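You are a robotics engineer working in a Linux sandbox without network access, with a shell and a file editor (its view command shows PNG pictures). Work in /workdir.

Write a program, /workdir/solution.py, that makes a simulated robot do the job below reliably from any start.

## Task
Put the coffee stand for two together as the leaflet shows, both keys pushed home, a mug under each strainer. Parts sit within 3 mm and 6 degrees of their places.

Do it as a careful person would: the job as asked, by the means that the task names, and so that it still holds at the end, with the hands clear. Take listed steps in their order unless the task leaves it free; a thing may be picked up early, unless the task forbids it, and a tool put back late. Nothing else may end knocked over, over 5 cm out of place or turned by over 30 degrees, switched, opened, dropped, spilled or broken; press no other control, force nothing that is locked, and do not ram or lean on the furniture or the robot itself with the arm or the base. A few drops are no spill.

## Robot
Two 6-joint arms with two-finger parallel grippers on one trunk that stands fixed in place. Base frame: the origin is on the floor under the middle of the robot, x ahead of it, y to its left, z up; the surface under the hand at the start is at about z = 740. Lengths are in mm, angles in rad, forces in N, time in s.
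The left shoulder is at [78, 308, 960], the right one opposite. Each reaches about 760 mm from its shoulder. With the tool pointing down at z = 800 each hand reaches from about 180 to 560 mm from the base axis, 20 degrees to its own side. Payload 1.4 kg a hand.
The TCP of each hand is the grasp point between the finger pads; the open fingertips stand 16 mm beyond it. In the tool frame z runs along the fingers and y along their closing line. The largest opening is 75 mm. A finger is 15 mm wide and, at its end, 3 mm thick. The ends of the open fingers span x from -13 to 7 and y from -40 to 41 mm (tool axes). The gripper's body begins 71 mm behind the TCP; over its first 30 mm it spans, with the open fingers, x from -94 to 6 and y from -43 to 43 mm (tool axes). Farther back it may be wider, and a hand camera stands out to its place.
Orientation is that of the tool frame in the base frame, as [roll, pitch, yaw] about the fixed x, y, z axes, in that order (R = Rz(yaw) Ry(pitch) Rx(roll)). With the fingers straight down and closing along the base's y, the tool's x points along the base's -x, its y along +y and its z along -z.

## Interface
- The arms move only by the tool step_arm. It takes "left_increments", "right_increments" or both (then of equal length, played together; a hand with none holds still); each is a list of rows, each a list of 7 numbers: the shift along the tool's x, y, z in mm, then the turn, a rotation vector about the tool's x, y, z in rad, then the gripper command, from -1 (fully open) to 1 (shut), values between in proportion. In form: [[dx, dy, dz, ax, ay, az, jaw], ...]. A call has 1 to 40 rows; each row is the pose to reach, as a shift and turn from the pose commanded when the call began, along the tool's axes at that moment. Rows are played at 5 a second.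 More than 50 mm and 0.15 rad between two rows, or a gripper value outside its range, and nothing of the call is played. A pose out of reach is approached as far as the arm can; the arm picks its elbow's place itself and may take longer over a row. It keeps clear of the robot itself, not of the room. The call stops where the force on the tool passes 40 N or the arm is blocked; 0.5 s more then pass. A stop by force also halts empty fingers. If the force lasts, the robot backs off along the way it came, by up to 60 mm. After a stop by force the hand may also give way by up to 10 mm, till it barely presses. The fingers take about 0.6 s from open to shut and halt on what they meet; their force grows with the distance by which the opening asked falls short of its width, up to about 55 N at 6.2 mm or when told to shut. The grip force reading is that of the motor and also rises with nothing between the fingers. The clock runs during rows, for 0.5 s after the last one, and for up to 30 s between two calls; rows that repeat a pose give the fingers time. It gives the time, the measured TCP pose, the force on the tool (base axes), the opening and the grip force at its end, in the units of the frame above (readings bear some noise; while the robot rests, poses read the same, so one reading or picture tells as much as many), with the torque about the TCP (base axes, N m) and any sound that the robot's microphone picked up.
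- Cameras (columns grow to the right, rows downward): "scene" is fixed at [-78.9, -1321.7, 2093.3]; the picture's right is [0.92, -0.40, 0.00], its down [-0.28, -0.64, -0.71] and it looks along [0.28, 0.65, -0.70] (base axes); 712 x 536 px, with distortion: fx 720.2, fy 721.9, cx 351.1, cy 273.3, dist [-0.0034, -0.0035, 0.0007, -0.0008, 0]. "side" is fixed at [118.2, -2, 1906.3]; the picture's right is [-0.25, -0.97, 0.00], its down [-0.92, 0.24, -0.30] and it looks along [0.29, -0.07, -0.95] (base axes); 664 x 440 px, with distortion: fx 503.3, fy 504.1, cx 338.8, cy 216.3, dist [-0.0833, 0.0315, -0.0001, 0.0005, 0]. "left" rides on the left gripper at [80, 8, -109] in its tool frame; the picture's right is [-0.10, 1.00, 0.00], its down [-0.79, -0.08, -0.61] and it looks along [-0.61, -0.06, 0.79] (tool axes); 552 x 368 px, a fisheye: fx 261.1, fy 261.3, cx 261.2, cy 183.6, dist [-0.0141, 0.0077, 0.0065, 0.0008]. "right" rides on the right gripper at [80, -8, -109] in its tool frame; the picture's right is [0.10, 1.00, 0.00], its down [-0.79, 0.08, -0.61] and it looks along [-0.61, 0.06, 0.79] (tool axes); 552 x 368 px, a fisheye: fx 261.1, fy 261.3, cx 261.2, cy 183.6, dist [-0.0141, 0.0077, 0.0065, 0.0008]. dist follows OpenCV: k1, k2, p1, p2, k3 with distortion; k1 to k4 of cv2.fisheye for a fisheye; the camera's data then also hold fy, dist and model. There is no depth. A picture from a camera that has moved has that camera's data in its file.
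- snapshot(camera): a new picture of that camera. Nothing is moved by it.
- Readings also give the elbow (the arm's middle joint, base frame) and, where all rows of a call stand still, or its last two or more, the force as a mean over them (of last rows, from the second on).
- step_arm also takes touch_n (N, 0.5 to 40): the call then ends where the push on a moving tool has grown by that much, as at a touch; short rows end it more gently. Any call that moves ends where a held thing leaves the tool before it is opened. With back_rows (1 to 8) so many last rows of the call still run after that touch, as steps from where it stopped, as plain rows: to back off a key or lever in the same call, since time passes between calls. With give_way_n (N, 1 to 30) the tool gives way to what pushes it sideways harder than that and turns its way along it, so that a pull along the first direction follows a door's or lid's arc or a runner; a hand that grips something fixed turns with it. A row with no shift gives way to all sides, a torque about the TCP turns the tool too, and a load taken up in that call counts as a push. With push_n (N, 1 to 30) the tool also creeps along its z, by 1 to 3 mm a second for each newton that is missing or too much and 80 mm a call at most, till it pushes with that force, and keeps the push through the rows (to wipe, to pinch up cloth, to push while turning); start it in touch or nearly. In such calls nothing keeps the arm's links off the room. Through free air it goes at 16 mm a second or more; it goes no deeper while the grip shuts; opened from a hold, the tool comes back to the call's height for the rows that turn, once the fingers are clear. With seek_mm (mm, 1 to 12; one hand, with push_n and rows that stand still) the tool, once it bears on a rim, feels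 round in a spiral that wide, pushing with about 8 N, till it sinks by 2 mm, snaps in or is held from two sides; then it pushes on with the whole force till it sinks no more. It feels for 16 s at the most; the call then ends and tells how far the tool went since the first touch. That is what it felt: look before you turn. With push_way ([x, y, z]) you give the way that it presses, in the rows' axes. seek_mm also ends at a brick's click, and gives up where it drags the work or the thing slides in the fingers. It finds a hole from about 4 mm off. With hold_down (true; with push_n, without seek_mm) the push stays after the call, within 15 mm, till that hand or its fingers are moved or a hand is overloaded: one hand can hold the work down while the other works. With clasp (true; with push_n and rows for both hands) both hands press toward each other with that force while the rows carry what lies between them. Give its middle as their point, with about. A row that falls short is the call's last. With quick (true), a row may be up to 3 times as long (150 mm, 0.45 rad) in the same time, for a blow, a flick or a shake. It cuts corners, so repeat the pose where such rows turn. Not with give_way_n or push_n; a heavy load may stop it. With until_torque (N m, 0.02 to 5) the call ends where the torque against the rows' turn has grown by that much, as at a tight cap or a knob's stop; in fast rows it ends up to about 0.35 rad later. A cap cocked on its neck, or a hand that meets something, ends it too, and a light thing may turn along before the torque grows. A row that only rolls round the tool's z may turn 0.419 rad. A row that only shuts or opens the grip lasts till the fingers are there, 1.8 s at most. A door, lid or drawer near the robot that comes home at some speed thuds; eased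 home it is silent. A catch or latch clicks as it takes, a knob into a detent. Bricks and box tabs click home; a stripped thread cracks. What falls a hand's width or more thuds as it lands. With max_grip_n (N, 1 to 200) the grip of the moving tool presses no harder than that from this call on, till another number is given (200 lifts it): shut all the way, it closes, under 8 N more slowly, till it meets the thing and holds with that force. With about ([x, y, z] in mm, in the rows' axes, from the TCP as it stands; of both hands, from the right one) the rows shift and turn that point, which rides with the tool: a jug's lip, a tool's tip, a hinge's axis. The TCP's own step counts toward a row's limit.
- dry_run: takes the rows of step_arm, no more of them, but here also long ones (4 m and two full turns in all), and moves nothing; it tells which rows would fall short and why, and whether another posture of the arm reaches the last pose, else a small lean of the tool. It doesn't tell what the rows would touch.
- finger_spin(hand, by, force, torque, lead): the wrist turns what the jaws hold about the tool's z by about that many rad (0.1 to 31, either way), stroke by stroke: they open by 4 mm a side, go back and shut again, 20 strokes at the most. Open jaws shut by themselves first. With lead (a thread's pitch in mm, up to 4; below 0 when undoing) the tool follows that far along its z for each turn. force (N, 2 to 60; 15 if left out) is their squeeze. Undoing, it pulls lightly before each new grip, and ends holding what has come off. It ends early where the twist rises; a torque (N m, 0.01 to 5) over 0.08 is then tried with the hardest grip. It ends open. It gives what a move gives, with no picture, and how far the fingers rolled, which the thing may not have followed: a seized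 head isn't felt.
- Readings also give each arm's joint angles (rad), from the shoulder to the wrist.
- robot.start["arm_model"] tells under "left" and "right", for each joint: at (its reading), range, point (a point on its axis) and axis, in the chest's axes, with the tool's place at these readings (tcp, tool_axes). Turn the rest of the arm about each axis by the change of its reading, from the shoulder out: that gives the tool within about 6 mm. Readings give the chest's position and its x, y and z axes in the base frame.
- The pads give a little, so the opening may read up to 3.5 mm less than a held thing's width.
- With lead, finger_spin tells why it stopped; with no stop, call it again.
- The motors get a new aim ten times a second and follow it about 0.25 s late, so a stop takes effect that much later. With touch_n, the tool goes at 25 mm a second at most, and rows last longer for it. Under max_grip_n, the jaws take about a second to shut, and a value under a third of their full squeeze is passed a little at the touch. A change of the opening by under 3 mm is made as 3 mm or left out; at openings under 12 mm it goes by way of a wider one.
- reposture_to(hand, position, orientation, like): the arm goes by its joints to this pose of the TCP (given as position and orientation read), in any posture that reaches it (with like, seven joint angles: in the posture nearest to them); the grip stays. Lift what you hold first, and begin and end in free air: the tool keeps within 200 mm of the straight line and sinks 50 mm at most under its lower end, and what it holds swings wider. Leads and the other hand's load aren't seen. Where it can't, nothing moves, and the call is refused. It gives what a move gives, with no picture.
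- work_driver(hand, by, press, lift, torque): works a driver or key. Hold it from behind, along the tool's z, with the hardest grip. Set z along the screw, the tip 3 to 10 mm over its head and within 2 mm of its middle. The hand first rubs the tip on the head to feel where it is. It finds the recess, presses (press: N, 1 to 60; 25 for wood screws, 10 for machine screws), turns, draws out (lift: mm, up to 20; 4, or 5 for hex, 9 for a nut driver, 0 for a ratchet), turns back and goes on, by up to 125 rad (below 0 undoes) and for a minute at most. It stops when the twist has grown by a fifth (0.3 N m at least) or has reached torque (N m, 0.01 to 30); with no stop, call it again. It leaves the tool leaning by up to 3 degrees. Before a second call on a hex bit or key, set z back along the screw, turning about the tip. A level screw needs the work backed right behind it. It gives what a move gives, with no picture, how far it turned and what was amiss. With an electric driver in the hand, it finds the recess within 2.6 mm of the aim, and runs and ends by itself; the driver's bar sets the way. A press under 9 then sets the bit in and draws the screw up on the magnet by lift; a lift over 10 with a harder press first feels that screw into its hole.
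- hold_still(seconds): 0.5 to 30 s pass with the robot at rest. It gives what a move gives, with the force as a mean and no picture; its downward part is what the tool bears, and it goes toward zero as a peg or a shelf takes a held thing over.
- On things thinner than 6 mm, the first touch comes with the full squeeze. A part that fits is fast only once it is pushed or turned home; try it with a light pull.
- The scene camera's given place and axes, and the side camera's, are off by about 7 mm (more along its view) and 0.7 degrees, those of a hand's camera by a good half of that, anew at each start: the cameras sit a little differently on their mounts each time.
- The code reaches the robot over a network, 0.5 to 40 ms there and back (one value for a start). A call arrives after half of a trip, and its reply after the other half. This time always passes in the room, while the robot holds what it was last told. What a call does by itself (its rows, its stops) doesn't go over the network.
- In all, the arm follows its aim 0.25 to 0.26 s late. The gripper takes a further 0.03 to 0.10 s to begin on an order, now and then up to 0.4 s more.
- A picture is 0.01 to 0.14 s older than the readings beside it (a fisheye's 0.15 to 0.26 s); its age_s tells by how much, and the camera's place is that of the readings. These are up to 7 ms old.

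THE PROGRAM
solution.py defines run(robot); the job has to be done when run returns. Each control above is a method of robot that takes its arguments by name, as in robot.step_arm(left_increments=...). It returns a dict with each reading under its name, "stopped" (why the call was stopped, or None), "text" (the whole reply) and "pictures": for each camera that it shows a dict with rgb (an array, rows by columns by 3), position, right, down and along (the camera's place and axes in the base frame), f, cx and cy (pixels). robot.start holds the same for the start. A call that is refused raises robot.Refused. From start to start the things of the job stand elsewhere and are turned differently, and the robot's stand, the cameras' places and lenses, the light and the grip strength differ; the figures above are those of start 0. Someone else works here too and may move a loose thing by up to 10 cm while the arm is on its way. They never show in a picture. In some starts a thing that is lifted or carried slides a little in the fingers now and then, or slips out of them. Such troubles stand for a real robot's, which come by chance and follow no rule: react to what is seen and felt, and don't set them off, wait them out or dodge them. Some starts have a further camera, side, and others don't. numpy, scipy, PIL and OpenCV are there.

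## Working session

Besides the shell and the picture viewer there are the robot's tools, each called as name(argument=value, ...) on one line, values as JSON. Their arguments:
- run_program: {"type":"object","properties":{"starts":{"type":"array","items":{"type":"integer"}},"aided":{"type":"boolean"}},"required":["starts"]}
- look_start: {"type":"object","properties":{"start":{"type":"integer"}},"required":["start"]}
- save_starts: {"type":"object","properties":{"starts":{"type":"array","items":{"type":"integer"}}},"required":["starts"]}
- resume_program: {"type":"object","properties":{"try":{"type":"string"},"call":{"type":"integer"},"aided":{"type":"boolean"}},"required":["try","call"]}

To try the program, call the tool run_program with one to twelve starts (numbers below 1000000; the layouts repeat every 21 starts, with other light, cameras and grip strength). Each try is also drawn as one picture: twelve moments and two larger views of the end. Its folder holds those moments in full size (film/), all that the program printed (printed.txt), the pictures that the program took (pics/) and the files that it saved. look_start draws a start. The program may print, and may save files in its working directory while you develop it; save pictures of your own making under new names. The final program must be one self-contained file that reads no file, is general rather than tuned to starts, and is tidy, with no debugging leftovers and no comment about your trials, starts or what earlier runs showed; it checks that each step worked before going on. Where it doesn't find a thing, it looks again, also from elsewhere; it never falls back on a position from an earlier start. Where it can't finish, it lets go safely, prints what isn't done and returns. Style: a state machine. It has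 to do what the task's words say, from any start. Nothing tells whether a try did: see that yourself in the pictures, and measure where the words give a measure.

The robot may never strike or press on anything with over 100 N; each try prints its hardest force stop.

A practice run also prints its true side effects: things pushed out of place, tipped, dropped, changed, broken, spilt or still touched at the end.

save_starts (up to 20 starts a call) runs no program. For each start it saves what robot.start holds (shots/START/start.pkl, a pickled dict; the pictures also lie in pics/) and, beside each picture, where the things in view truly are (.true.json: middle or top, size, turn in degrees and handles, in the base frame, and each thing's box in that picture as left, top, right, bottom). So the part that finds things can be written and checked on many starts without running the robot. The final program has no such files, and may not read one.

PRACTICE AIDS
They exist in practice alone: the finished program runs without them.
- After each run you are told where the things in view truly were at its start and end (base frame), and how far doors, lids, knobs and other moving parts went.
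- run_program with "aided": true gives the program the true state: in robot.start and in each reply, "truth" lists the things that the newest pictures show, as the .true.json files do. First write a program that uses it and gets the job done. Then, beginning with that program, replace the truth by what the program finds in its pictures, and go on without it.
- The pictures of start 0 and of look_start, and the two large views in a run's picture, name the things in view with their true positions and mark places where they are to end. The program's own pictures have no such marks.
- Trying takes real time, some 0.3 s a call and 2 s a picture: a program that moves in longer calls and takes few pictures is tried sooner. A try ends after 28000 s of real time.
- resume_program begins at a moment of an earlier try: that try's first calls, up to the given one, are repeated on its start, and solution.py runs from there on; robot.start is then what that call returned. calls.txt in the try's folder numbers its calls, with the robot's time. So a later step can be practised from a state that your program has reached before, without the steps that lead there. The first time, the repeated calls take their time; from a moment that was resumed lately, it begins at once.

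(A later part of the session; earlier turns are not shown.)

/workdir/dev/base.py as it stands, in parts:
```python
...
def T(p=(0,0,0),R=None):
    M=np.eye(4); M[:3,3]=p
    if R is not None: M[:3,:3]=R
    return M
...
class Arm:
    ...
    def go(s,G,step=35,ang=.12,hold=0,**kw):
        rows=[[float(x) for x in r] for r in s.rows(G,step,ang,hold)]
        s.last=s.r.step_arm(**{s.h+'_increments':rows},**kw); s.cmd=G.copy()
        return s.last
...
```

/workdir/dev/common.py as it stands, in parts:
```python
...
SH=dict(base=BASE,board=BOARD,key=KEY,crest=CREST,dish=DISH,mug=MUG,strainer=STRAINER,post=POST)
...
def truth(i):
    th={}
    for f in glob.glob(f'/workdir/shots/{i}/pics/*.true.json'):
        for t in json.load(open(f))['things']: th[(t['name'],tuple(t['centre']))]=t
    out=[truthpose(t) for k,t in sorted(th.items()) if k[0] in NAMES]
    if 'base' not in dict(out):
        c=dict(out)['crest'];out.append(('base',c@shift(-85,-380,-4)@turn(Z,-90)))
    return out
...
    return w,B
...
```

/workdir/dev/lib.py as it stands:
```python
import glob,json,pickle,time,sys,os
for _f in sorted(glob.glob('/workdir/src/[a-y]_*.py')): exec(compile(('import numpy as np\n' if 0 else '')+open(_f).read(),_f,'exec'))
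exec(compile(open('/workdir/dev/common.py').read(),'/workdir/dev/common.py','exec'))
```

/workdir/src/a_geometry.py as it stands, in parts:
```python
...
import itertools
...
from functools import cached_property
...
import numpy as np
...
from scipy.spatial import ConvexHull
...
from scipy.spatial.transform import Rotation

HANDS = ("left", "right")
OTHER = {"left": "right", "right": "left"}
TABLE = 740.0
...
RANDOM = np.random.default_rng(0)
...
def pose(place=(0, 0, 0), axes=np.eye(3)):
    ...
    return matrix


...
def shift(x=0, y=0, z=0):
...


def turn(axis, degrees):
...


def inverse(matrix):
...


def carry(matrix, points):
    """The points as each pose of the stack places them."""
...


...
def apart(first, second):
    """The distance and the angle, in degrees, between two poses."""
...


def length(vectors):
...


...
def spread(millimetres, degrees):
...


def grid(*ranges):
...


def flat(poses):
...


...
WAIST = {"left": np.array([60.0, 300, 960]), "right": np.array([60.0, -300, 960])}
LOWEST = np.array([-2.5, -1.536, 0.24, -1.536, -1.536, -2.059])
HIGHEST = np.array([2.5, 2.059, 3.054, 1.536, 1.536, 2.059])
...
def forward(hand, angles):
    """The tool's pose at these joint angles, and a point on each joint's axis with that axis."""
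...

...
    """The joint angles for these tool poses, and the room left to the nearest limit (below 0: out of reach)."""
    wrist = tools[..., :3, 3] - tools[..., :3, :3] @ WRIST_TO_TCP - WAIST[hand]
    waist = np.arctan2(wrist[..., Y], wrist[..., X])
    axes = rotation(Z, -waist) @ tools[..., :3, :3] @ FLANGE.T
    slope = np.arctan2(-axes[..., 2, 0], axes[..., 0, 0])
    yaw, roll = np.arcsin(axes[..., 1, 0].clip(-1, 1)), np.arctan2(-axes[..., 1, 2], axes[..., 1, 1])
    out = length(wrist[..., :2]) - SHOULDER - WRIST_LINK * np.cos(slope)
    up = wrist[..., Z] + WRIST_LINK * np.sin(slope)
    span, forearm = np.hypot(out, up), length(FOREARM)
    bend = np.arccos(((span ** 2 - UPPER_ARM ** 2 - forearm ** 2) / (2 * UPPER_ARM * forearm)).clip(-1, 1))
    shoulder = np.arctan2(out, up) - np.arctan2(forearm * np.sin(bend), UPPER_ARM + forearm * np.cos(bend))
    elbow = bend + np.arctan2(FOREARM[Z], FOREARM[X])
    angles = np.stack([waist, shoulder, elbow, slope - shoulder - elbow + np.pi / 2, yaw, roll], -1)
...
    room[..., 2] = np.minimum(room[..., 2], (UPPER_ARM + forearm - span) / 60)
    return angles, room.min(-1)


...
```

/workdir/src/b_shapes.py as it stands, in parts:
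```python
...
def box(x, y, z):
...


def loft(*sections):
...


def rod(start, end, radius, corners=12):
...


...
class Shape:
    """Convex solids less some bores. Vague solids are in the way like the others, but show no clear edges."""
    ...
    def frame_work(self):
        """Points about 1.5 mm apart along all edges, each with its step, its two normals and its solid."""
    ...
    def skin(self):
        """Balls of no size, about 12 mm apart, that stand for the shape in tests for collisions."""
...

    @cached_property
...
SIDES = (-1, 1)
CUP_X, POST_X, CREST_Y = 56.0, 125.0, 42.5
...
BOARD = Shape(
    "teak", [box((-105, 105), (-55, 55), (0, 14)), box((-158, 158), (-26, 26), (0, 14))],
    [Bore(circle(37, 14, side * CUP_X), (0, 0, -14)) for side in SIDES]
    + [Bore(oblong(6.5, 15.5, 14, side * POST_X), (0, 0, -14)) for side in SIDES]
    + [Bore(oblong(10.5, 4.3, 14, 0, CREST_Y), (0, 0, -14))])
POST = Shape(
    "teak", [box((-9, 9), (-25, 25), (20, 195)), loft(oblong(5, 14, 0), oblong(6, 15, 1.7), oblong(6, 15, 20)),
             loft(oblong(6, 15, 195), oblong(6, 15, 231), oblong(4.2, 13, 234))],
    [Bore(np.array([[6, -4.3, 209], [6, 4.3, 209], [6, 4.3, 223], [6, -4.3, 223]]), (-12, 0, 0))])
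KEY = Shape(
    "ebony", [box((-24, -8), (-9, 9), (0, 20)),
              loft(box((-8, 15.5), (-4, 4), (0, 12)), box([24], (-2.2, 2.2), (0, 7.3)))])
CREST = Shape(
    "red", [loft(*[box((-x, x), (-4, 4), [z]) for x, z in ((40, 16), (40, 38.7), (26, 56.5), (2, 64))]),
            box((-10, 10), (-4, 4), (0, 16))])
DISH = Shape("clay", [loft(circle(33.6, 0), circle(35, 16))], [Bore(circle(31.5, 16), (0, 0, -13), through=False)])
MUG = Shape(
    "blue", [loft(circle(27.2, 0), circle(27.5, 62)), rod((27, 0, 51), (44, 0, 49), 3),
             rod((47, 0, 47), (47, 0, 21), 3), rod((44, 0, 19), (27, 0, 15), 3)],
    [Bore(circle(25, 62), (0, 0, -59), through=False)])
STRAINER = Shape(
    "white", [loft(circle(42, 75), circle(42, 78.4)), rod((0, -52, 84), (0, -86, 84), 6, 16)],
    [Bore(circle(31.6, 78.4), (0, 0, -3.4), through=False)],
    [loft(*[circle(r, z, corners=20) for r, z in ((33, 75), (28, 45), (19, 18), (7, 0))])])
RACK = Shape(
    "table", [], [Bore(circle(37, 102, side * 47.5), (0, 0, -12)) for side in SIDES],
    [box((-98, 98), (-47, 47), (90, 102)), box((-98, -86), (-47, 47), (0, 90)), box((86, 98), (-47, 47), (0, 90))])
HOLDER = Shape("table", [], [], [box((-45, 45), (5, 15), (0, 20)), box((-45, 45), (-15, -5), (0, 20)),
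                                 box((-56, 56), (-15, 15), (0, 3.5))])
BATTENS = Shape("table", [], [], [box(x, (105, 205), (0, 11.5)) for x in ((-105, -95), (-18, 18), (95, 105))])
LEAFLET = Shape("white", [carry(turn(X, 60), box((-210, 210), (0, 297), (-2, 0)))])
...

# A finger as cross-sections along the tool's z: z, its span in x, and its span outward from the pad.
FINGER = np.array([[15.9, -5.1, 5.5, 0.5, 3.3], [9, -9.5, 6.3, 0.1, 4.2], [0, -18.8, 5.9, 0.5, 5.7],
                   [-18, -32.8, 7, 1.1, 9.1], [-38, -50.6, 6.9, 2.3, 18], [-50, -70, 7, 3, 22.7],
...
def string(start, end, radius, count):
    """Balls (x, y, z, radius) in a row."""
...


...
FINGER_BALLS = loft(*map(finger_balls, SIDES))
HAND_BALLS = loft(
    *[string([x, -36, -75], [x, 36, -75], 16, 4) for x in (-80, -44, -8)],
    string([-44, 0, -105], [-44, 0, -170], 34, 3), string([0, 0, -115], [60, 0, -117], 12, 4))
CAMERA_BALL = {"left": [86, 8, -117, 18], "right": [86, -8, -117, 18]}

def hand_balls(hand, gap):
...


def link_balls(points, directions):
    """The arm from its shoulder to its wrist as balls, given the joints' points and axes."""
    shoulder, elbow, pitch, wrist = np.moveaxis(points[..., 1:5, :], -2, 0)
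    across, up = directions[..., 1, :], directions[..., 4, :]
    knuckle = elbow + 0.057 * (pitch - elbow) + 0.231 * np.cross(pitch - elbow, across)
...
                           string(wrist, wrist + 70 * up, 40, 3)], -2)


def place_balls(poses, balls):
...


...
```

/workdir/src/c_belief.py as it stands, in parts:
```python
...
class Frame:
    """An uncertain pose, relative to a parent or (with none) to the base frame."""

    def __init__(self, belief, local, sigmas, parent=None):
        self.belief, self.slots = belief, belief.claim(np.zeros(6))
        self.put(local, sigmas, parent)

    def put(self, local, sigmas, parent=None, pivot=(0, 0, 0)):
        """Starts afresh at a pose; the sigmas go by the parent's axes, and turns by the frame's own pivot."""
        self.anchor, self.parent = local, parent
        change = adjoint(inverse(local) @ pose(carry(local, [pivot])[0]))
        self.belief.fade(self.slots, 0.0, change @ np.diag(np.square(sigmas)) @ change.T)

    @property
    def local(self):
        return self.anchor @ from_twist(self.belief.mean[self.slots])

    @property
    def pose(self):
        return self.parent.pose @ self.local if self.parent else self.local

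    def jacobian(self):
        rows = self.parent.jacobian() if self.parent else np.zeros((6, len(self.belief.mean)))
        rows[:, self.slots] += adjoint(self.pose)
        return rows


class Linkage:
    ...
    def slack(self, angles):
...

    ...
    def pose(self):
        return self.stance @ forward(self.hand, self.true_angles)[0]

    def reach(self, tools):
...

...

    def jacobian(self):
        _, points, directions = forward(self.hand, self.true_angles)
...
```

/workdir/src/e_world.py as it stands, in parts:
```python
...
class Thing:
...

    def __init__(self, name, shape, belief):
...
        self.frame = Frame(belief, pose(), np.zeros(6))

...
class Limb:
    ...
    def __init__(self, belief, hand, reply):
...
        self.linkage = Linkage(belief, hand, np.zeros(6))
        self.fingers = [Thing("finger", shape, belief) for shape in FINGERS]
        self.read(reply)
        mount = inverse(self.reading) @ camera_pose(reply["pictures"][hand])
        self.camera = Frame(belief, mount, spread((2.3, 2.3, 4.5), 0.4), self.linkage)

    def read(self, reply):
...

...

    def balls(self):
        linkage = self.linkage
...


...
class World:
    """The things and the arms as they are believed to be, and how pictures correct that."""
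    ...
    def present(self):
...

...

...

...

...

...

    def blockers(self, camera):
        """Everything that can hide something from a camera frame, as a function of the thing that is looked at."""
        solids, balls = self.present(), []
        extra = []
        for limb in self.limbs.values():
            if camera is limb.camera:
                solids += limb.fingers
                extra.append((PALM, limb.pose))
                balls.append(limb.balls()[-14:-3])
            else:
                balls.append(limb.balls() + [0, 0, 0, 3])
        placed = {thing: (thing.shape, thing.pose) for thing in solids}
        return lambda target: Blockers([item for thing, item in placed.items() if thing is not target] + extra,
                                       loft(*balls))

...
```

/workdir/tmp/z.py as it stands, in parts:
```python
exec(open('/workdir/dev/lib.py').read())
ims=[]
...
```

```bash
cd /workdir; python3 - <<'EOF'
p='/workdir/src/b_shapes.py';s=open(p).read()
a=s.index('def hand_balls');
s=s[:a]+'''def hand_balls(hand, gap):
    """The gripper, for each opening, as balls in the tool's frame; its fingers come first."""
    balls = loft(FINGER_BALLS, HAND_BALLS, CAMERA_BALL[hand])
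    outward = np.zeros_like(balls)
    outward[:len(FINGER_BALLS), Y] = np.sign(FINGER_BALLS[:, Y]) / 2
    return balls + np.multiply.outer(gap, outward)


def link_balls(points, directions):
    """The arm from its shoulder to its wrist as balls, given the joints' points and axes."""
    shoulder, elbow, pitch, wrist = np.moveaxis(points[..., 1:5, :], -2, 0)
    across, up = directions[..., 1, :], directions[..., 4, :]
    knuckle = elbow + 0.057 * (pitch - elbow) + 0.231 * np.cross(pitch - elbow, across)
    return np.concatenate([string((shoulder + elbow) / 2, elbow, 42, 4), string(knuckle, pitch, 37, 7),
                           string(wrist, wrist + 70 * up, 40, 3)], -2)


def place_balls(poses, balls):
    centres = carry(poses, balls[..., :3])
    return np.concatenate([centres, np.broadcast_to(balls[..., 3:], centres.shape[:-1] + (1,))], -1)


def arm_balls(hand, angles, in_hand):
    """The balls that ride with the tool, then those of the links, at these joint angles."""
    tool, points, directions = forward(hand, angles)
    return np.concatenate([place_balls(tool, in_hand), link_balls(points, directions)], -2)
'''
s=s.replace('''
# A finger as cross''','''TRUNK = Shape("grey", [], [], [box((-80, 165), (-425, 425), (790, 875)), rod((-50, 0, 865), (-50, 0, 1900), 45),
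                               *[rod(waist - [0, 0, 95], waist + [0, 0, 30], 55) for waist in WAIST.values()]])

# A finger as cross''')
s=s.replace('''        lattice = np.stack(grid(*[np.linspace(a, b, int((b - a) / 8) + 2) for a, b in zip(self.low, self.high)]), 1)
        points = loft(self.frame_work[:, :3], lattice[self.distance(lattice) < 0.1])
        return points[np.sort(np.unique(np.round(points / 7), axis=0, return_index=True)[1])]
''','''        lattice = np.stack(grid(*[np.linspace(a, b, int((b - a) / 14) + 2) for a, b in zip(self.low, self.high)]), 1)
        points = loft(self.corners, self.frame_work[:, :3], lattice[self.distance(lattice) < 0.1])
        points = points[np.unique(np.round(points / 12), axis=0, return_index=True)[1]]
        return np.c_[points, np.zeros(len(points))]
''').replace("Points on the edges and faces, about 7 mm apart, that stand for the shape in tests for collisions.","Balls of no size, about 12 mm apart, that stand for the shape in tests for collisions.")
open(p,'w').write(s)
p='/workdir/src/e_world.py';s=open(p).read()
s=s.replace('''        tool, points, directions = forward(self.hand, linkage.angles + linkage.slack(linkage.angles))
        balls = loft(place_balls(tool, hand_balls(self.hand, self.gap)), link_balls(points, directions))
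        return place_balls(linkage.stance, balls)
''','''        return place_balls(linkage.stance, arm_balls(self.hand, linkage.true_angles, hand_balls(self.hand, self.gap)))
''').replace("limb.balls()[-16:-3]","limb.balls()[-14:-3]")
open(p,'w').write(s)
p='/workdir/src/c_belief.py';s=open(p).read()
s=s.replace('''    @property
    def stance(self):''','''    @property
    def true_angles(self):
        return self.angles + self.slack(self.angles)

    @property
    def stance(self):''').replace("forward(self.hand, self.angles + self.slack(self.angles))","forward(self.hand, self.true_angles)")
a=s.index('    def reach(');b=s.index('    def jacobian(self):\n        _, points')
s=s[:a]+'''    def reach(self, tools):
        """The true joint angles for these poses of the tool, and the room that their readings have to the limits."""
        return backward(self.hand, inverse(self.stance) @ tools, self.belief.mean[self.offset])

    def reading_at(self, angles):
        """The pose that is read, and to be commanded, where the joints truly have these angles."""
        return forward(self.hand, angles - self.slack(angles))[0]

'''+s[b:]
open(p,'w').write(s)
p='/workdir/src/a_geometry.py';s=open(p).read()
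s=s.replace("def backward(hand, tools):","def backward(hand, tools, offset=0):")
s=s.replace("room = np.minimum(angles - LOWEST, HIGHEST - angles)","room = np.minimum(angles - offset - LOWEST, HIGHEST - angles + offset)")
s=s.replace("import heapq\n","").replace("from scipy.spatial import ConvexHull","from scipy.sparse.csgraph import dijkstra\nfrom scipy.spatial import ConvexHull")
open(p,'w').write(s)
EOF
cat > src/f_parts.py <<'EOF'


# ---------------------------------------------------------------------------------------------------- parts

@dataclass
class Grasps:
    """Poses of the tool in a part's frame, with the width that it holds, the opening to come with and a cost."""
    tools: np.ndarray
    widths: np.ndarray
    openings: np.ndarray
    costs: np.ndarray

    def __getitem__(self, chosen):
        return Grasps(*(values[chosen] for values in vars(self).values()))

    def __add__(self, other):
        return Grasps(*map(np.concatenate, zip(vars(self).values(), vars(other).values())))

    def __len__(self):
        return len(self.tools)


def pinches(frames, width, opening, cost=0.0, depths=(0,), step=15):
    """Grasps that close along the y axes of some frames, from all round, with their middles so far along the pads."""
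    tilt, roll, depth = grid(np.arange(0, 360, step), (0, 180), depths)
    tools = flat(flat(frames)[:, None] @ (turn(Y, tilt) @ turn(Z, roll) @ shift(1.5, 0, -depth)))
    costs = np.add.outer(np.broadcast_to(cost, len(flat(frames))), 0.03 * (depth - min(depths))).ravel()
    return Grasps(tools, np.full(len(tools), float(width)), np.full(len(tools), float(opening)), costs)


ALL_ROUND = turn(Z, np.arange(0, 360, 15))
BOTH_WAYS = turn(Z, [0, 180])
CROSSWISE = turn(Z, 90)
STAND_OFF = 55.0


@dataclass(eq=False)
class Kind:
    """A kind of part: its mass in kg, the turns that leave it the same, and the ways to take it.

    It goes to its seat from the offset entry, in its own frame, and meets the seat's rim with engagement mm to go.
    """
    name: str
    shape: Shape
    mass: float
    twins: np.ndarray
    candidates: Grasps
    entry: tuple
    engagement: float

    @cached_property
    def grasps(self):
        """The grasps whose open hand comes in clear of the part."""
        grasps = self.candidates
        for back in (0, 6, 14, 30):
            balls = place_balls(grasps.tools @ shift(z=-back), hand_balls("left", grasps.openings))
            clearance = self.shape.distance(balls[..., :3]) - balls[..., 3]
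            grasps = grasps[(clearance[:, :len(FINGER_BALLS)].min(1) > 1.8) & (clearance[:, len(FINGER_BALLS):].min(1) > 8)]
        return grasps


POST_HOLDS = np.arange(40, 190, 24)
ENDS = np.array(SIDES)
KINDS = {kind.name: kind for kind in (
    Kind("dish", DISH, 0.06, ALL_ROUND, pinches(shift(z=14) @ ALL_ROUND[:12], 70, 75, depths=(5, 8)), (0, 0, 30), 3),
    Kind("mug", MUG, 0.08, pose()[None],
         pinches(shift(z=[34, 48])[:, None] @ ALL_ROUND[:12], 55, 73), (0, 0, 35), 13),
    Kind("post", POST, 0.12, BOTH_WAYS,
         pinches(shift(z=POST_HOLDS), 50, 68, np.abs(POST_HOLDS - 112) / 120, (6, 10))
         + pinches(shift(z=POST_HOLDS) @ CROSSWISE, 18, 45, np.abs(POST_HOLDS - 112) / 120), (0, 0, 45), 20),
    Kind("board", BOARD, 0.18, pose()[None],
         pinches(shift(z=7) @ CROSSWISE, 40, 60, 0, (4, 8, 12))
         + pinches(shift(ENDS * 125.5, 0, 7) @ CROSSWISE, 65, 75, 1.5, (4, 8, 12))
         + pinches(shift(*grid(ENDS * CUP_X, ENDS * 46, [7])), 18, 42, 1.2, (4, 8, 12)), (0, 0, 62), 39),
    Kind("key", KEY, 0.01, pose()[None],
         pinches(shift([-16, -20], 0, 12), 18, 36, [0, 0.2], (4, 7, 10))
         + pinches(shift(4, 0, 7), 8, 28, 0.5, (8, 11)), (-48, 0, 3), 32),
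    Kind("crest", CREST, 0.02, BOTH_WAYS,
         pinches(shift([0, -22, 22, -32, 32], 0, [48, 40, 40, 32, 32]), 8, 30, [0, 0.2, 0.2, 0.5, 0.5], (0, 8)),
         (0, 0, 35), 16),
    Kind("strainer", STRAINER, 0.03, pose()[None],
         pinches(shift(0, [-63, -74], 84)[:, None] @ turn(Y, np.arange(0, 180, 15)) @ CROSSWISE, 12, 36, 0, (4,)),
         (0, 0, 92), 40))}

# The leaflet's steps: each part's seat in the frame of the base, whose y axis points to the back.
FOOT, SHELF = 13.0, 222.0
STEPS = (
    ("dish", shift(ENDS * CUP_X, 0, 30)),
    ("mug", shift(ENDS * CUP_X, 0, 33) @ turn(Z, -90)),
    ("post", shift(ENDS * POST_X, 0, FOOT)),
    ("board", shift(z=[SHELF - 14])),
    ("key", BOTH_WAYS @ shift(2 - POST_X, 0, SHELF)),
    ("crest", shift(0, [CREST_Y], SHELF - 16)),
    ("strainer", shift(ENDS * CUP_X, 0, SHELF - 75)))
EOF
cat > src/g_plan.py <<'EOF'


# ------------------------------------------------------------------------------------------------- planning

FAR = 30.0


class Scene:
    """What an arm has to keep clear of: the table, shapes at their poses, and balls."""

    def __init__(self, things, balls=()):
        self.shapes = [(thing.shape, thing.pose) for thing in things] + [(TRUNK, pose())]
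        self.balls = balls

    def clearance(self, balls):
        """The free room round each ball, as far as FAR."""
        centres, radii = balls[..., :3].reshape(-1, 3), balls[..., 3].ravel()
        room = np.minimum(centres[:, Z] - TABLE, FAR + radii)
        for shape, placed in self.shapes:
            corners, near = carry(placed, shape.corners), np.arange(len(centres))
            middle, half = (corners.max(0) + corners.min(0)) / 2, np.ptp(corners, axis=0) / 2
            for axis in (Y, X, Z):
                near = near[np.abs(centres[near, axis] - middle[axis]) < half[axis] + room[near]]
            room[near] = np.minimum(room[near], shape.distance(carry(inverse(placed), centres[near])))
        if len(self.balls):
            room = np.minimum(room, (cdist(centres, self.balls[:, :3]) - self.balls[:, 3]).min(1))
        return (room - radii).reshape(balls.shape[:-1])


def posture_costs(linkage, scene, tools, in_hand):
    """How awkward poses of the tool are, by the room left to joints, fingers and arm; infinite where there is none."""
    angles, room = linkage.reach(tools)
    costs = np.full(len(tools), np.inf)
    good = np.flatnonzero(room > 0.05)
    for some in np.array_split(good, len(good) // 2000 + 1):
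        balls = arm_balls(linkage.hand, angles[some], in_hand[some] if in_hand.ndim == 3 else in_hand)
        clearance = scene.clearance(place_balls(linkage.stance, balls))
        fingers, rest = clearance[:, :len(FINGER_BALLS)].min(1), clearance[:, len(FINGER_BALLS):].min(1)
        cost = 0.1 / room[some] + 2 / fingers.clip(1, 7) + 10 / rest.clip(1, 25)
        costs[some] = np.where((fingers > 1.5) & (rest > 6), cost, np.inf)
    return costs


def route(limb, scene, goal):
    """True joint angles, close together, from where the arm is to the goal, with the clearance at each; or None."""
    linkage, in_hand = limb.linkage, limb.hand_and_load()

    def measure(angles):
        return scene.clearance(place_balls(linkage.stance, arm_balls(limb.hand, angles, in_hand))).min(-1)

    ends = np.array([linkage.true_angles, goal])
    tools, spare = forward(limb.hand, ends)[0], measure(ends)

    def wanted(angles):
        away = length(forward(limb.hand, angles)[0][:, None, :3, 3] - tools[:, :3, 3])
        return np.minimum((spare - 2 + 0.15 * away).min(1), 22)

    raised = flat(shift(*grid((0, -50, -110), (-50, 0, 50), (30, 70, 130, 200)))[:, None] @ tools)
    raised, room = backward(limb.hand, raised)
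    nodes = loft(ends, raised[room > 0.1])
    pairs = nodes[RANDOM.integers(len(nodes), size=(2, 150))]
    mixed = pairs[0] + RANDOM.random((150, 6)) * (pairs[1] - pairs[0]) + RANDOM.normal(size=(150, 6)) * 0.25
    nodes = loft(nodes, mixed.clip(LOWEST + [0, 0.2, 0.5, 0.2, 0.3, 0.1], HIGHEST - [0, 0.2, 0.3, 0.2, 0.3, 0.1]))
    nodes = nodes[measure(nodes) > wanted(nodes)]
    travel = cdist(*[nodes * [450, 450, 350, 260, 220, 130]] * 2)
    weights, checked = travel + 30, {}
    while len(checked) < 400:
        _, parents = dijkstra(weights, indices=1, return_predecessors=True)
        if parents[0] < 0:
            break
        legs, at = [], 0
        while at != 1:
            leg = at, parents[at]
            if leg not in checked:
                angles = np.linspace(*nodes[list(leg)], int(travel[leg] / 14) + 2)[1:]
                checked[leg] = angles, measure(angles)
                if (checked[leg][1] < wanted(angles)).any():
                    weights[leg] = weights[leg[::-1]] = np.inf
                    break
            legs.append(checked[leg])
            at = parents[at]
        else:
            return tuple(map(np.concatenate, zip(*legs)))
    return None


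@dataclass
class Move:
    """A hand takes a part by a grasp to a goal: its seat, a stop on the way, or the other hand's grasp."""
    cost: float
    hand: str
    grasp: Grasps
    ending: str
    goal: np.ndarray
    taker: Grasps = None


class Planner:
    """Finds the first move of the cheapest chain that takes a part from where it is to one of some seats."""
    STOP, HAND_OVER = 2.5, 3.0

    def __init__(self, world, part, scene, avoided=()):
        self.world, self.part, self.kind, self.scene = world, part, part.kind, scene
        self.grasps = self.kind.grasps
        holder = world.holder(part)
        if holder:
            self.grasps += replace(holder.grasp, tools=inverse(part.frame.local))[None]
            self.taking = np.full((2, len(self.grasps)), np.inf)
            self.taking[HANDS.index(holder.hand), -1] = 0
        else:
            self.taking = self.costs(part.pose[None], world.way_out(part))[0] + self.grasps.costs
        for hand, tool in avoided:
            distance, angle = apart(self.grasps.tools, tool)
            self.taking[HANDS.index(hand), (distance < 15) & (angle < 20)] += 2

    def costs(self, placements, way, wanted=True):
        """For each placement, hand and grasp: the cost of coming in open and of leaving along a way, or back."""
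        grasps, result = self.grasps, np.full((len(placements), 2, len(self.grasps)), np.inf)
        stations = [(0, 0), (0, STAND_OFF), (1, 0), (0, 18), (0.4, 0)]
        for side, hand in enumerate(HANDS):
            linkage = self.world.limbs[hand].linkage
            place, grasp = np.nonzero(np.broadcast_to(wanted, result.shape)[:, side])
            worst = np.zeros(len(place))
            for by_reach_alone, (share, back) in itertools.product((True, False), stations):
                tools = pose(share * np.broadcast_to(way, (len(placements), 3))[place])
                tools = tools @ placements[place] @ grasps.tools[grasp] @ shift(z=-back)
                if by_reach_alone:
                    kept = linkage.reach(tools)[1] > 0.05
                else:
                    gaps = (grasps.widths if share else grasps.openings)[grasp]
                    worst = np.maximum(worst, posture_costs(linkage, self.scene, tools, hand_balls(hand, gaps)))
                    kept = np.isfinite(worst)
                place, grasp, worst = place[kept], grasp[kept], worst[kept]
            result[place, side, grasp] = worst
        return result

    def cheapest(self, costs, goals, ending):
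        total = costs + self.taking
        goal, side, grasp = np.unravel_index(total.argmin(), total.shape)
        return Move(total.min(), HANDS[side], self.grasps[grasp], ending, goals[goal])

    def plan(self, seats, stops):
        """The first move, or None. A stop is a place where the part can be put down and taken anew."""
        seats = flat(seats[:, None] @ self.kind.twins)
        short = self.kind.name == "key"
        seating = self.costs(seats @ shift(x=-6 * short), seats[:, :3, :3] @ self.kind.entry) + self.grasps.costs
        best, to_go = self.cheapest(seating, seats, "seat"), seating.min(0)
        if best.cost > self.taking.min() + to_go.min() + self.STOP + 2 or np.isinf(best.cost):
            best = min(best, self.hand_over(to_go), key=lambda move: move.cost)
            for wanted in (np.isfinite(self.taking) | np.isfinite(to_go), True):
                if len(stops) and (wanted is not True or np.isinf(best.cost)):
                    stopping = self.costs(stops, (0, 0, self.world.lift(self.part)), wanted) + self.grasps.costs
                    onward = to_go
                    for _ in range(3):
                        via = stopping + (stopping + onward).min((1, 2))[:, None, None] + self.STOP
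                        onward = np.minimum(onward, via.min(0))
                    best = min(best, self.cheapest(via, stops, "stop"), key=lambda move: move.cost)
        return best if np.isfinite(best.cost) else None

    def hand_over(self, to_go):
        """The cheapest move that passes the part, in the air, to a hand that has this cost still to go."""
        best, grasps = Move(np.inf, "", None, "hand", None), self.grasps
        spots = shift(*grid((300, 380), (-110, 0, 110), (1000, 1080)))
        goals = spots[RANDOM.integers(len(spots), size=500)] @ pose(axes=Rotation.random(500, RANDOM).as_matrix())
        goals = goals @ pose(-self.kind.shape.middle)
        goals = goals[self.scene.clearance(place_balls(goals, self.kind.shape.skin)).min(1) > 25]
        for side, hand in enumerate(HANDS):
            givers, takers = (np.argsort(costs)[:min(70, np.isfinite(costs).sum())]
                              for costs in (self.taking[side], to_go[1 - side]))
            if not len(givers) or not len(takers):
                continue
            wanted = np.zeros(to_go.shape, bool)
            wanted[side, givers] = wanted[1 - side, takers] = True
            costs = self.costs(goals, (0, 0, 0), wanted)
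            giving = place_balls(grasps.tools[givers], hand_balls(hand, grasps.openings[givers]))
            taking = place_balls(grasps.tools[takers], hand_balls(OTHER[hand], grasps.openings[takers]))
            gaps = np.array([gap_between(balls, taking) for balls in giving])
            total = ((costs[:, side] + self.taking[side])[:, givers, None] + self.HAND_OVER
                     + (costs[:, 1 - side] + to_go[1 - side])[:, None, takers]
                     + np.where(gaps > 10, 20 / gaps.clip(1, 40), np.inf))
            for index in np.argsort(total, None)[:200]:
                goal, giver, taker = np.unravel_index(index, total.shape)
                move = Move(total.flat[index], hand, grasps[givers[giver]], "hand", goals[goal], grasps[takers[taker]])
                if move.cost < best.cost and self.arms_apart(move):
                    best = move
        return best

    def arms_apart(self, move):
        """Whether the arms keep clear of each other while the one comes in for a part and the other leaves it."""
        def balls(hand, grasp, back):
            linkage = self.world.limbs[hand].linkage
            angles = linkage.reach(move.goal @ grasp.tools @ shift(z=-back))[0]
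            return place_balls(linkage.stance, arm_balls(hand, angles, hand_balls(hand, grasp.openings)))

        for first, second in ((0, 0), (0, 25), (0, STAND_OFF), (25, 0), (STAND_OFF, 0)):
            giving, taking = balls(move.hand, move.grasp, first), balls(OTHER[move.hand], move.taker, second)
            rest = len(FINGER_BALLS)
            if gap_between(giving, taking) < 10 or gap_between(giving[rest:], taking[rest:]) < 30:
                return False
        return True


def gap_between(balls, others):
    """The least gap between some balls and each stack of others."""
    gaps = cdist(others[..., :3].reshape(-1, 3), balls[:, :3]) - balls[:, 3]
    return (gaps.min(1).reshape(others.shape[:-1]) - others[..., 3]).min(-1)
EOF
python3 - <<'EOF'
p='/workdir/src/a_geometry.py';s=open(p).read()
s=s.replace("from dataclasses import dataclass","from dataclasses import dataclass, replace").replace("from scipy.spatial.transform","from scipy.spatial.distance import cdist\nfrom scipy.spatial.transform")
open(p,'w').write(s)
p='/workdir/src/e_world.py';s=open(p).read()
s=s.replace('''    def __init__(self, name, shape, belief):
        self.name, self.shape, self.status = name, shape, "missing"
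''','''    def __init__(self, name, shape, belief):
        self.name, self.shape, self.kind, self.status = name, shape, KINDS.get(name), "missing"
''')
s=s.replace("self.hand, self.held = hand, None","self.hand, self.held, self.grasp = hand, None, None")
s=s.replace('''    def balls(self):''','''    def hand_and_load(self):
        load = [place_balls(self.held.frame.local, self.held.shape.skin)] if self.held else []
        return loft(hand_balls(self.hand, self.gap), *load)

    def balls(self):''')
s=s.replace('''    def blockers(self, camera):''','''    def named(self, name):
        return [thing for thing in self.things if thing.name == name]

    def holder(self, part):
        return next((limb for limb in self.limbs.values() if limb.held is part), None)

    def lift(self, part):
        return 92 if part.name == "strainer" else 35

    def way_out(self, part):
        return (0, 0, self.lift(part))

    def stops(self, part, scene):
        """Where a part can be put down for a while: a strainer in the rack, others on free spots of the table."""
        if part.name == "strainer":
            stops = flat(self.named("rack")[0].pose @ shift(ENDS * 47.5, 0, 27)[:, None] @ ALL_ROUND)
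            scene = Scene([thing for thing in self.present() if thing is not part and thing.name != "rack"])
            return stops[scene.clearance(place_balls(stops, part.shape.skin)).min(1) > 4]
        if part.name == "crest":
            return flat(pose())[:0]
        rest = shift(z=9) @ turn(Y, -90) if part.name == "post" else pose()
        rest = shift(*-carry(rest, [part.shape.middle])[0, :2]) @ rest
        inner = cv2.erode(self.table, np.ones((2 * int(part.shape.radius / CELL) + 3,) * 2))
        spots = RANDOM.permutation(PLAN[::6, ::6][inner[::6, ::6] > 0])
        spots = spots[np.min([length(spots - waist[:2]) for waist in WAIST.values()], 0) < 520]
        stops = flat(shift(*spots.T, TABLE + FAR)[:, None] @ ALL_ROUND[::2] @ rest)
        stops = RANDOM.permutation(stops)[:1500]
        lifted = shift(z=-FAR) @ stops
        scene = Scene([thing for thing in self.present() if thing is not part]); scene.floor = -np.inf
        return lifted[scene.clearance(place_balls(lifted, part.shape.skin)).min(1) > 22][:260]

    def blockers(self, camera):''')
open(p,'w').write(s)
p='/workdir/src/g_plan.py';s=open(p).read()
s=s.replace("        self.balls = balls\n","        self.balls, self.floor = balls, TABLE\n").replace("centres[:, Z] - TABLE, FAR","centres[:, Z] - self.floor, FAR")
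open(p,'w').write(s)
EOF
cat >> dev/common.py <<'EOF'
def true_world(i):
    s=pickle.load(open(f'/workdir/shots/{i}/start.pkl','rb'));w=World(s);tr=truth(i);B=dict(tr)['base']
    def add(k,sh,M,st='loose'): t=w.add(k,sh);t.put(st,M,spread(.3,.1));return t
    for k,M in tr: add(k,SH[k],M,'fixed' if k=='base' else 'loose')
    add('battens',BATTENS,B,'fixed');add('leaflet',LEAFLET,B@shift(0,250,5),'fixed')
    a,b=[t.pose for t in w.named('strainer')];add('rack',RACK,pose((a[:3,3]+b[:3,3])/2-[0,0,27],a[:3,:3]),'fixed')
    add('holder',HOLDER,dict(tr)['crest']@shift(z=-4),'fixed')
    q=carry(inverse(B),np.c_[PLAN.reshape(-1,2),np.zeros(PLAN.size//2)]);w.table=((abs(q[:,0])<700)&(q[:,1]>-350)&(q[:,1]<500)).reshape(PLAN.shape[:2]).astype('uint8')
    return w,B
def tooltxt(w,hand,T):
    a,r=w.limbs[hand].linkage.reach(T);return f'p{np.degrees(np.arccos(-T[2,2])):.0f}r{r:.2f}'
EOF
cat > dev/t_plan.py <<'EOF'
exec(open('/workdir/dev/lib.py').read())
for k in KINDS.values(): print(k.name,len(k.grasps),len(k.shape.skin),end='; ')
print()
for i in (map(int,sys.argv[1:]) if sys.argv[1:] else range(20)):
    w,B=true_world(i);t0=time.time();txt=''
    for name,seats in STEPS:
        seats=list(B@seats);txt+=f'\n   {name}:'
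        while seats:
            parts=[t for t in w.named(name) if t.status=='loose'];opts=[]
            def plan(p):
                sc=Scene([t for t in w.present() if t is not p]);P=Planner(w,p,sc);return P.plan(np.array(seats),w.stops(p,sc)),P
            opts=[(*plan(p),p) for p in parts]
            m,P,p=min(opts,key=lambda o:o[0].cost if o[0] else 99)
            for n in range(5):
                if m is None: txt+=f' FAIL(take {P.taking.min():.1f})';break
                txt+=f' {m.hand[0]}{m.grasp.widths:.0f}:{tooltxt(w,m.hand,p.pose@m.grasp.tools)}>{m.ending}:{tooltxt(w,m.hand,m.goal@m.grasp.tools)}({m.cost:.1f})'
                for l in w.limbs.values(): l.held=None
                if m.ending=='seat': break
                if m.ending=='stop': p.put('loose',m.goal,spread(.3,.1))
                else:
                    l=w.limbs[OTHER[m.hand]];l.held=p;l.grasp=m.taker;l.linkage.angles=l.linkage.reach(m.goal@m.taker.tools)[0];p.put('held',inverse(m.taker.tools),spread(.3,.1),l.linkage)
                m,P=plan(p)
            for l in w.limbs.values(): l.held=None
            j=0 if m is None else int(np.argmin([apart(s,m.goal)[0] for s in seats]))
            p.put('fitted',seats.pop(j),spread(.3,.1));txt+=' |'
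    print(i,'%.0fs'%(time.time()-t0),txt,flush=True)
EOF
python3 dev/t_plan.py 0 12
```

```text
dish 1152 61; mug 602 112; post 542 221; board 332 356; key 384 24; crest 392 36; strainer 704 167; 
0 28s 
   dish: r70:p0r0.77>seat:p0r0.50(2.4) | FAIL(take inf) |
   mug: r55:p30r0.95>seat:p30r1.09(1.6) | r55:p45r1.11>stop:p45r0.79(5.7) r55:p45r0.79>seat:p45r1.05(1.6) |
   post: l50:p0r0.34>hand:p67r0.87(8.3) r18:p51r0.99>seat:p60r0.81(1.2) | FAIL(take inf) |
   board: FAIL(take inf) |
   key: l18:p0r0.57>stop:p0r0.88(9.1) l18:p45r0.75>seat:p45r0.33(4.4) | FAIL(take 1.4) |
   crest: l8:p45r1.08>hand:p60r0.66(9.4) r8:p72r0.44>seat:p60r0.39(2.4) |
   strainer: r12:p47r0.78>stop:p47r0.22(6.2) r12:p64r0.61>seat:p64r0.60(1.8) | r12:p47r0.84>stop:p47r0.22(6.3) r12:p64r0.61>seat:p64r0.49(1.8) |
12 21s 
   dish: r70:p0r0.87>seat:p0r0.59(2.3) | r70:p0r0.82>seat:p0r0.27(2.7) |
   mug: r55:p30r1.10>seat:p30r1.20(1.6) | r55:p45r0.35>stop:p45r0.61(6.0) l55:p30r0.87>seat:p30r0.84(1.6) |
   post: l50:p0r0.58>hand:p71r0.79(8.0) r18:p75r0.87>seat:p45r1.06(1.4) | l50:p15r0.30>seat:p75r0.23(5.7) |
   board: l18:p30r0.32>seat:p30r0.51(5.1) |
   key: l18:p30r0.79>seat:p30r0.34(3.1) | FAIL(take inf) |
   crest: l8:p45r0.90>seat:p45r0.43(2.4) |
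   strainer: r12:p15r0.83>stop:p15r0.35(6.2) r12:p45r0.47>seat:p45r0.96(1.9) | r12:p15r0.66>stop:p15r0.35(6.5) r12:p45r0.47>seat:p45r0.74(2.0) |
```

```bash
cd /workdir; (timeout 570 python3 dev/t_plan.py 1 2 3 4 5 6 7 8 9 > tmp/d1.txt 2>&1 &  timeout 570 python3 dev/t_plan.py 10 11 13 14 15 16 17 18 19 > tmp/d2.txt 2>&1; wait); cat tmp/d1.txt tmp/d2.txt | grep -E "^[0-9]|FAIL|Err"
```

```text
1 34s 
   board: FAIL(take 2.4) |
   key: l18:p15r0.88>stop:p15r0.86(7.5) r18:p30r0.84>seat:p30r0.24(2.7) | FAIL(take 1.2) |
2 30s 
   board: FAIL(take inf) |
   key: FAIL(take 1.2) | FAIL(take 1.3) |
3 51s 
   dish: r70:p0r0.45>seat:p0r0.57(2.7) | FAIL(take inf) |
   board: FAIL(take inf) |
   key: l18:p30r0.49>seat:p30r0.14(3.7) | FAIL(take 1.2) |
   crest: FAIL(take 0.8) |
4 30s 
   post: l50:p0r0.61>seat:p90r0.35(4.0) | FAIL(take 2.1) |
   key: l18:p15r1.02>stop:p15r0.67(8.3) r18:p45r1.12>seat:p45r0.44(3.3) | FAIL(take inf) |
   crest: FAIL(take 0.8) |
5 47s 
   mug: r55:p15r0.43>seat:p15r0.76(1.8) | FAIL(take inf) |
   board: FAIL(take inf) |
   key: l18:p0r0.88>stop:p0r0.70(8.0) r18:p45r1.06>seat:p45r0.37(3.4) | FAIL(take 1.1) |
   crest: FAIL(take 0.8) |
6 41s 
   post: l50:p0r0.60>stop:p0r0.61(9.4) l50:p15r0.94>seat:p75r0.32(4.1) | FAIL(take 1.7) |
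   key: FAIL(take inf) | FAIL(take inf) |
   strainer: r12:p90r0.15>stop:p90r0.24(8.2) r12:p97r0.21>seat:p97r0.65(2.2) | FAIL(take inf) |
7 39s 
   key: l18:p45r0.95>seat:p45r0.63(3.3) | FAIL(take 1.1) |
8 31s 
   key: r18:p45r0.81>seat:p45r0.44(3.5) | FAIL(take 1.0) |
   crest: FAIL(take 0.8) |
9 32s 
   board: FAIL(take inf) |
   key: l18:p0r0.93>stop:p0r0.62(7.4) r18:p30r0.44>seat:p30r0.24(2.8) | FAIL(take 1.1) |
10 54s 
   dish: r70:p15r0.14>seat:p15r0.55(3.3) | FAIL(take inf) |
   board: FAIL(take inf) |
   key: l18:p45r0.81>seat:p45r0.33(5.0) | FAIL(take 1.0) |
11 42s 
   post: r50:p0r0.30>hand:p62r0.90(8.5) l18:p50r0.96>seat:p75r1.02(1.1) | FAIL(take inf) |
   key: l18:p0r0.54>stop:p0r0.67(7.5) r18:p30r0.77>seat:p30r0.56(2.8) | FAIL(take inf) |
   crest: FAIL(take inf) |
13 36s 
   board: FAIL(take inf) |
   key: l18:p30r0.73>seat:p30r0.10(3.1) | FAIL(take 1.2) |
14 36s 
15 42s 
   board: FAIL(take inf) |
   key: FAIL(take 1.2) | FAIL(take 1.1) |
16 32s 
   key: l18:p45r1.01>seat:p45r0.57(3.2) | FAIL(take 2.2) |
17 55s 
   dish: r70:p15r0.21>seat:p15r0.73(3.0) | FAIL(take inf) |
   key: l18:p30r0.24>stop:p30r0.86(9.2) r18:p45r1.04>seat:p45r0.44(3.3) | FAIL(take 2.3) |
   crest: FAIL(take 0.8) |
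18 42s 
   board: FAIL(take inf) |
   key: FAIL(take 1.2) | FAIL(take 1.0) |
19 32s 
   dish: r70:p45r0.96>stop:p45r0.96(7.5) l70:p0r0.90>seat:p0r0.59(2.3) | FAIL(take inf) |
   post: l50:p0r0.72>hand:p54r0.65(8.2) r18:p40r0.90>seat:p60r0.73(1.2) | FAIL(take inf) |
```

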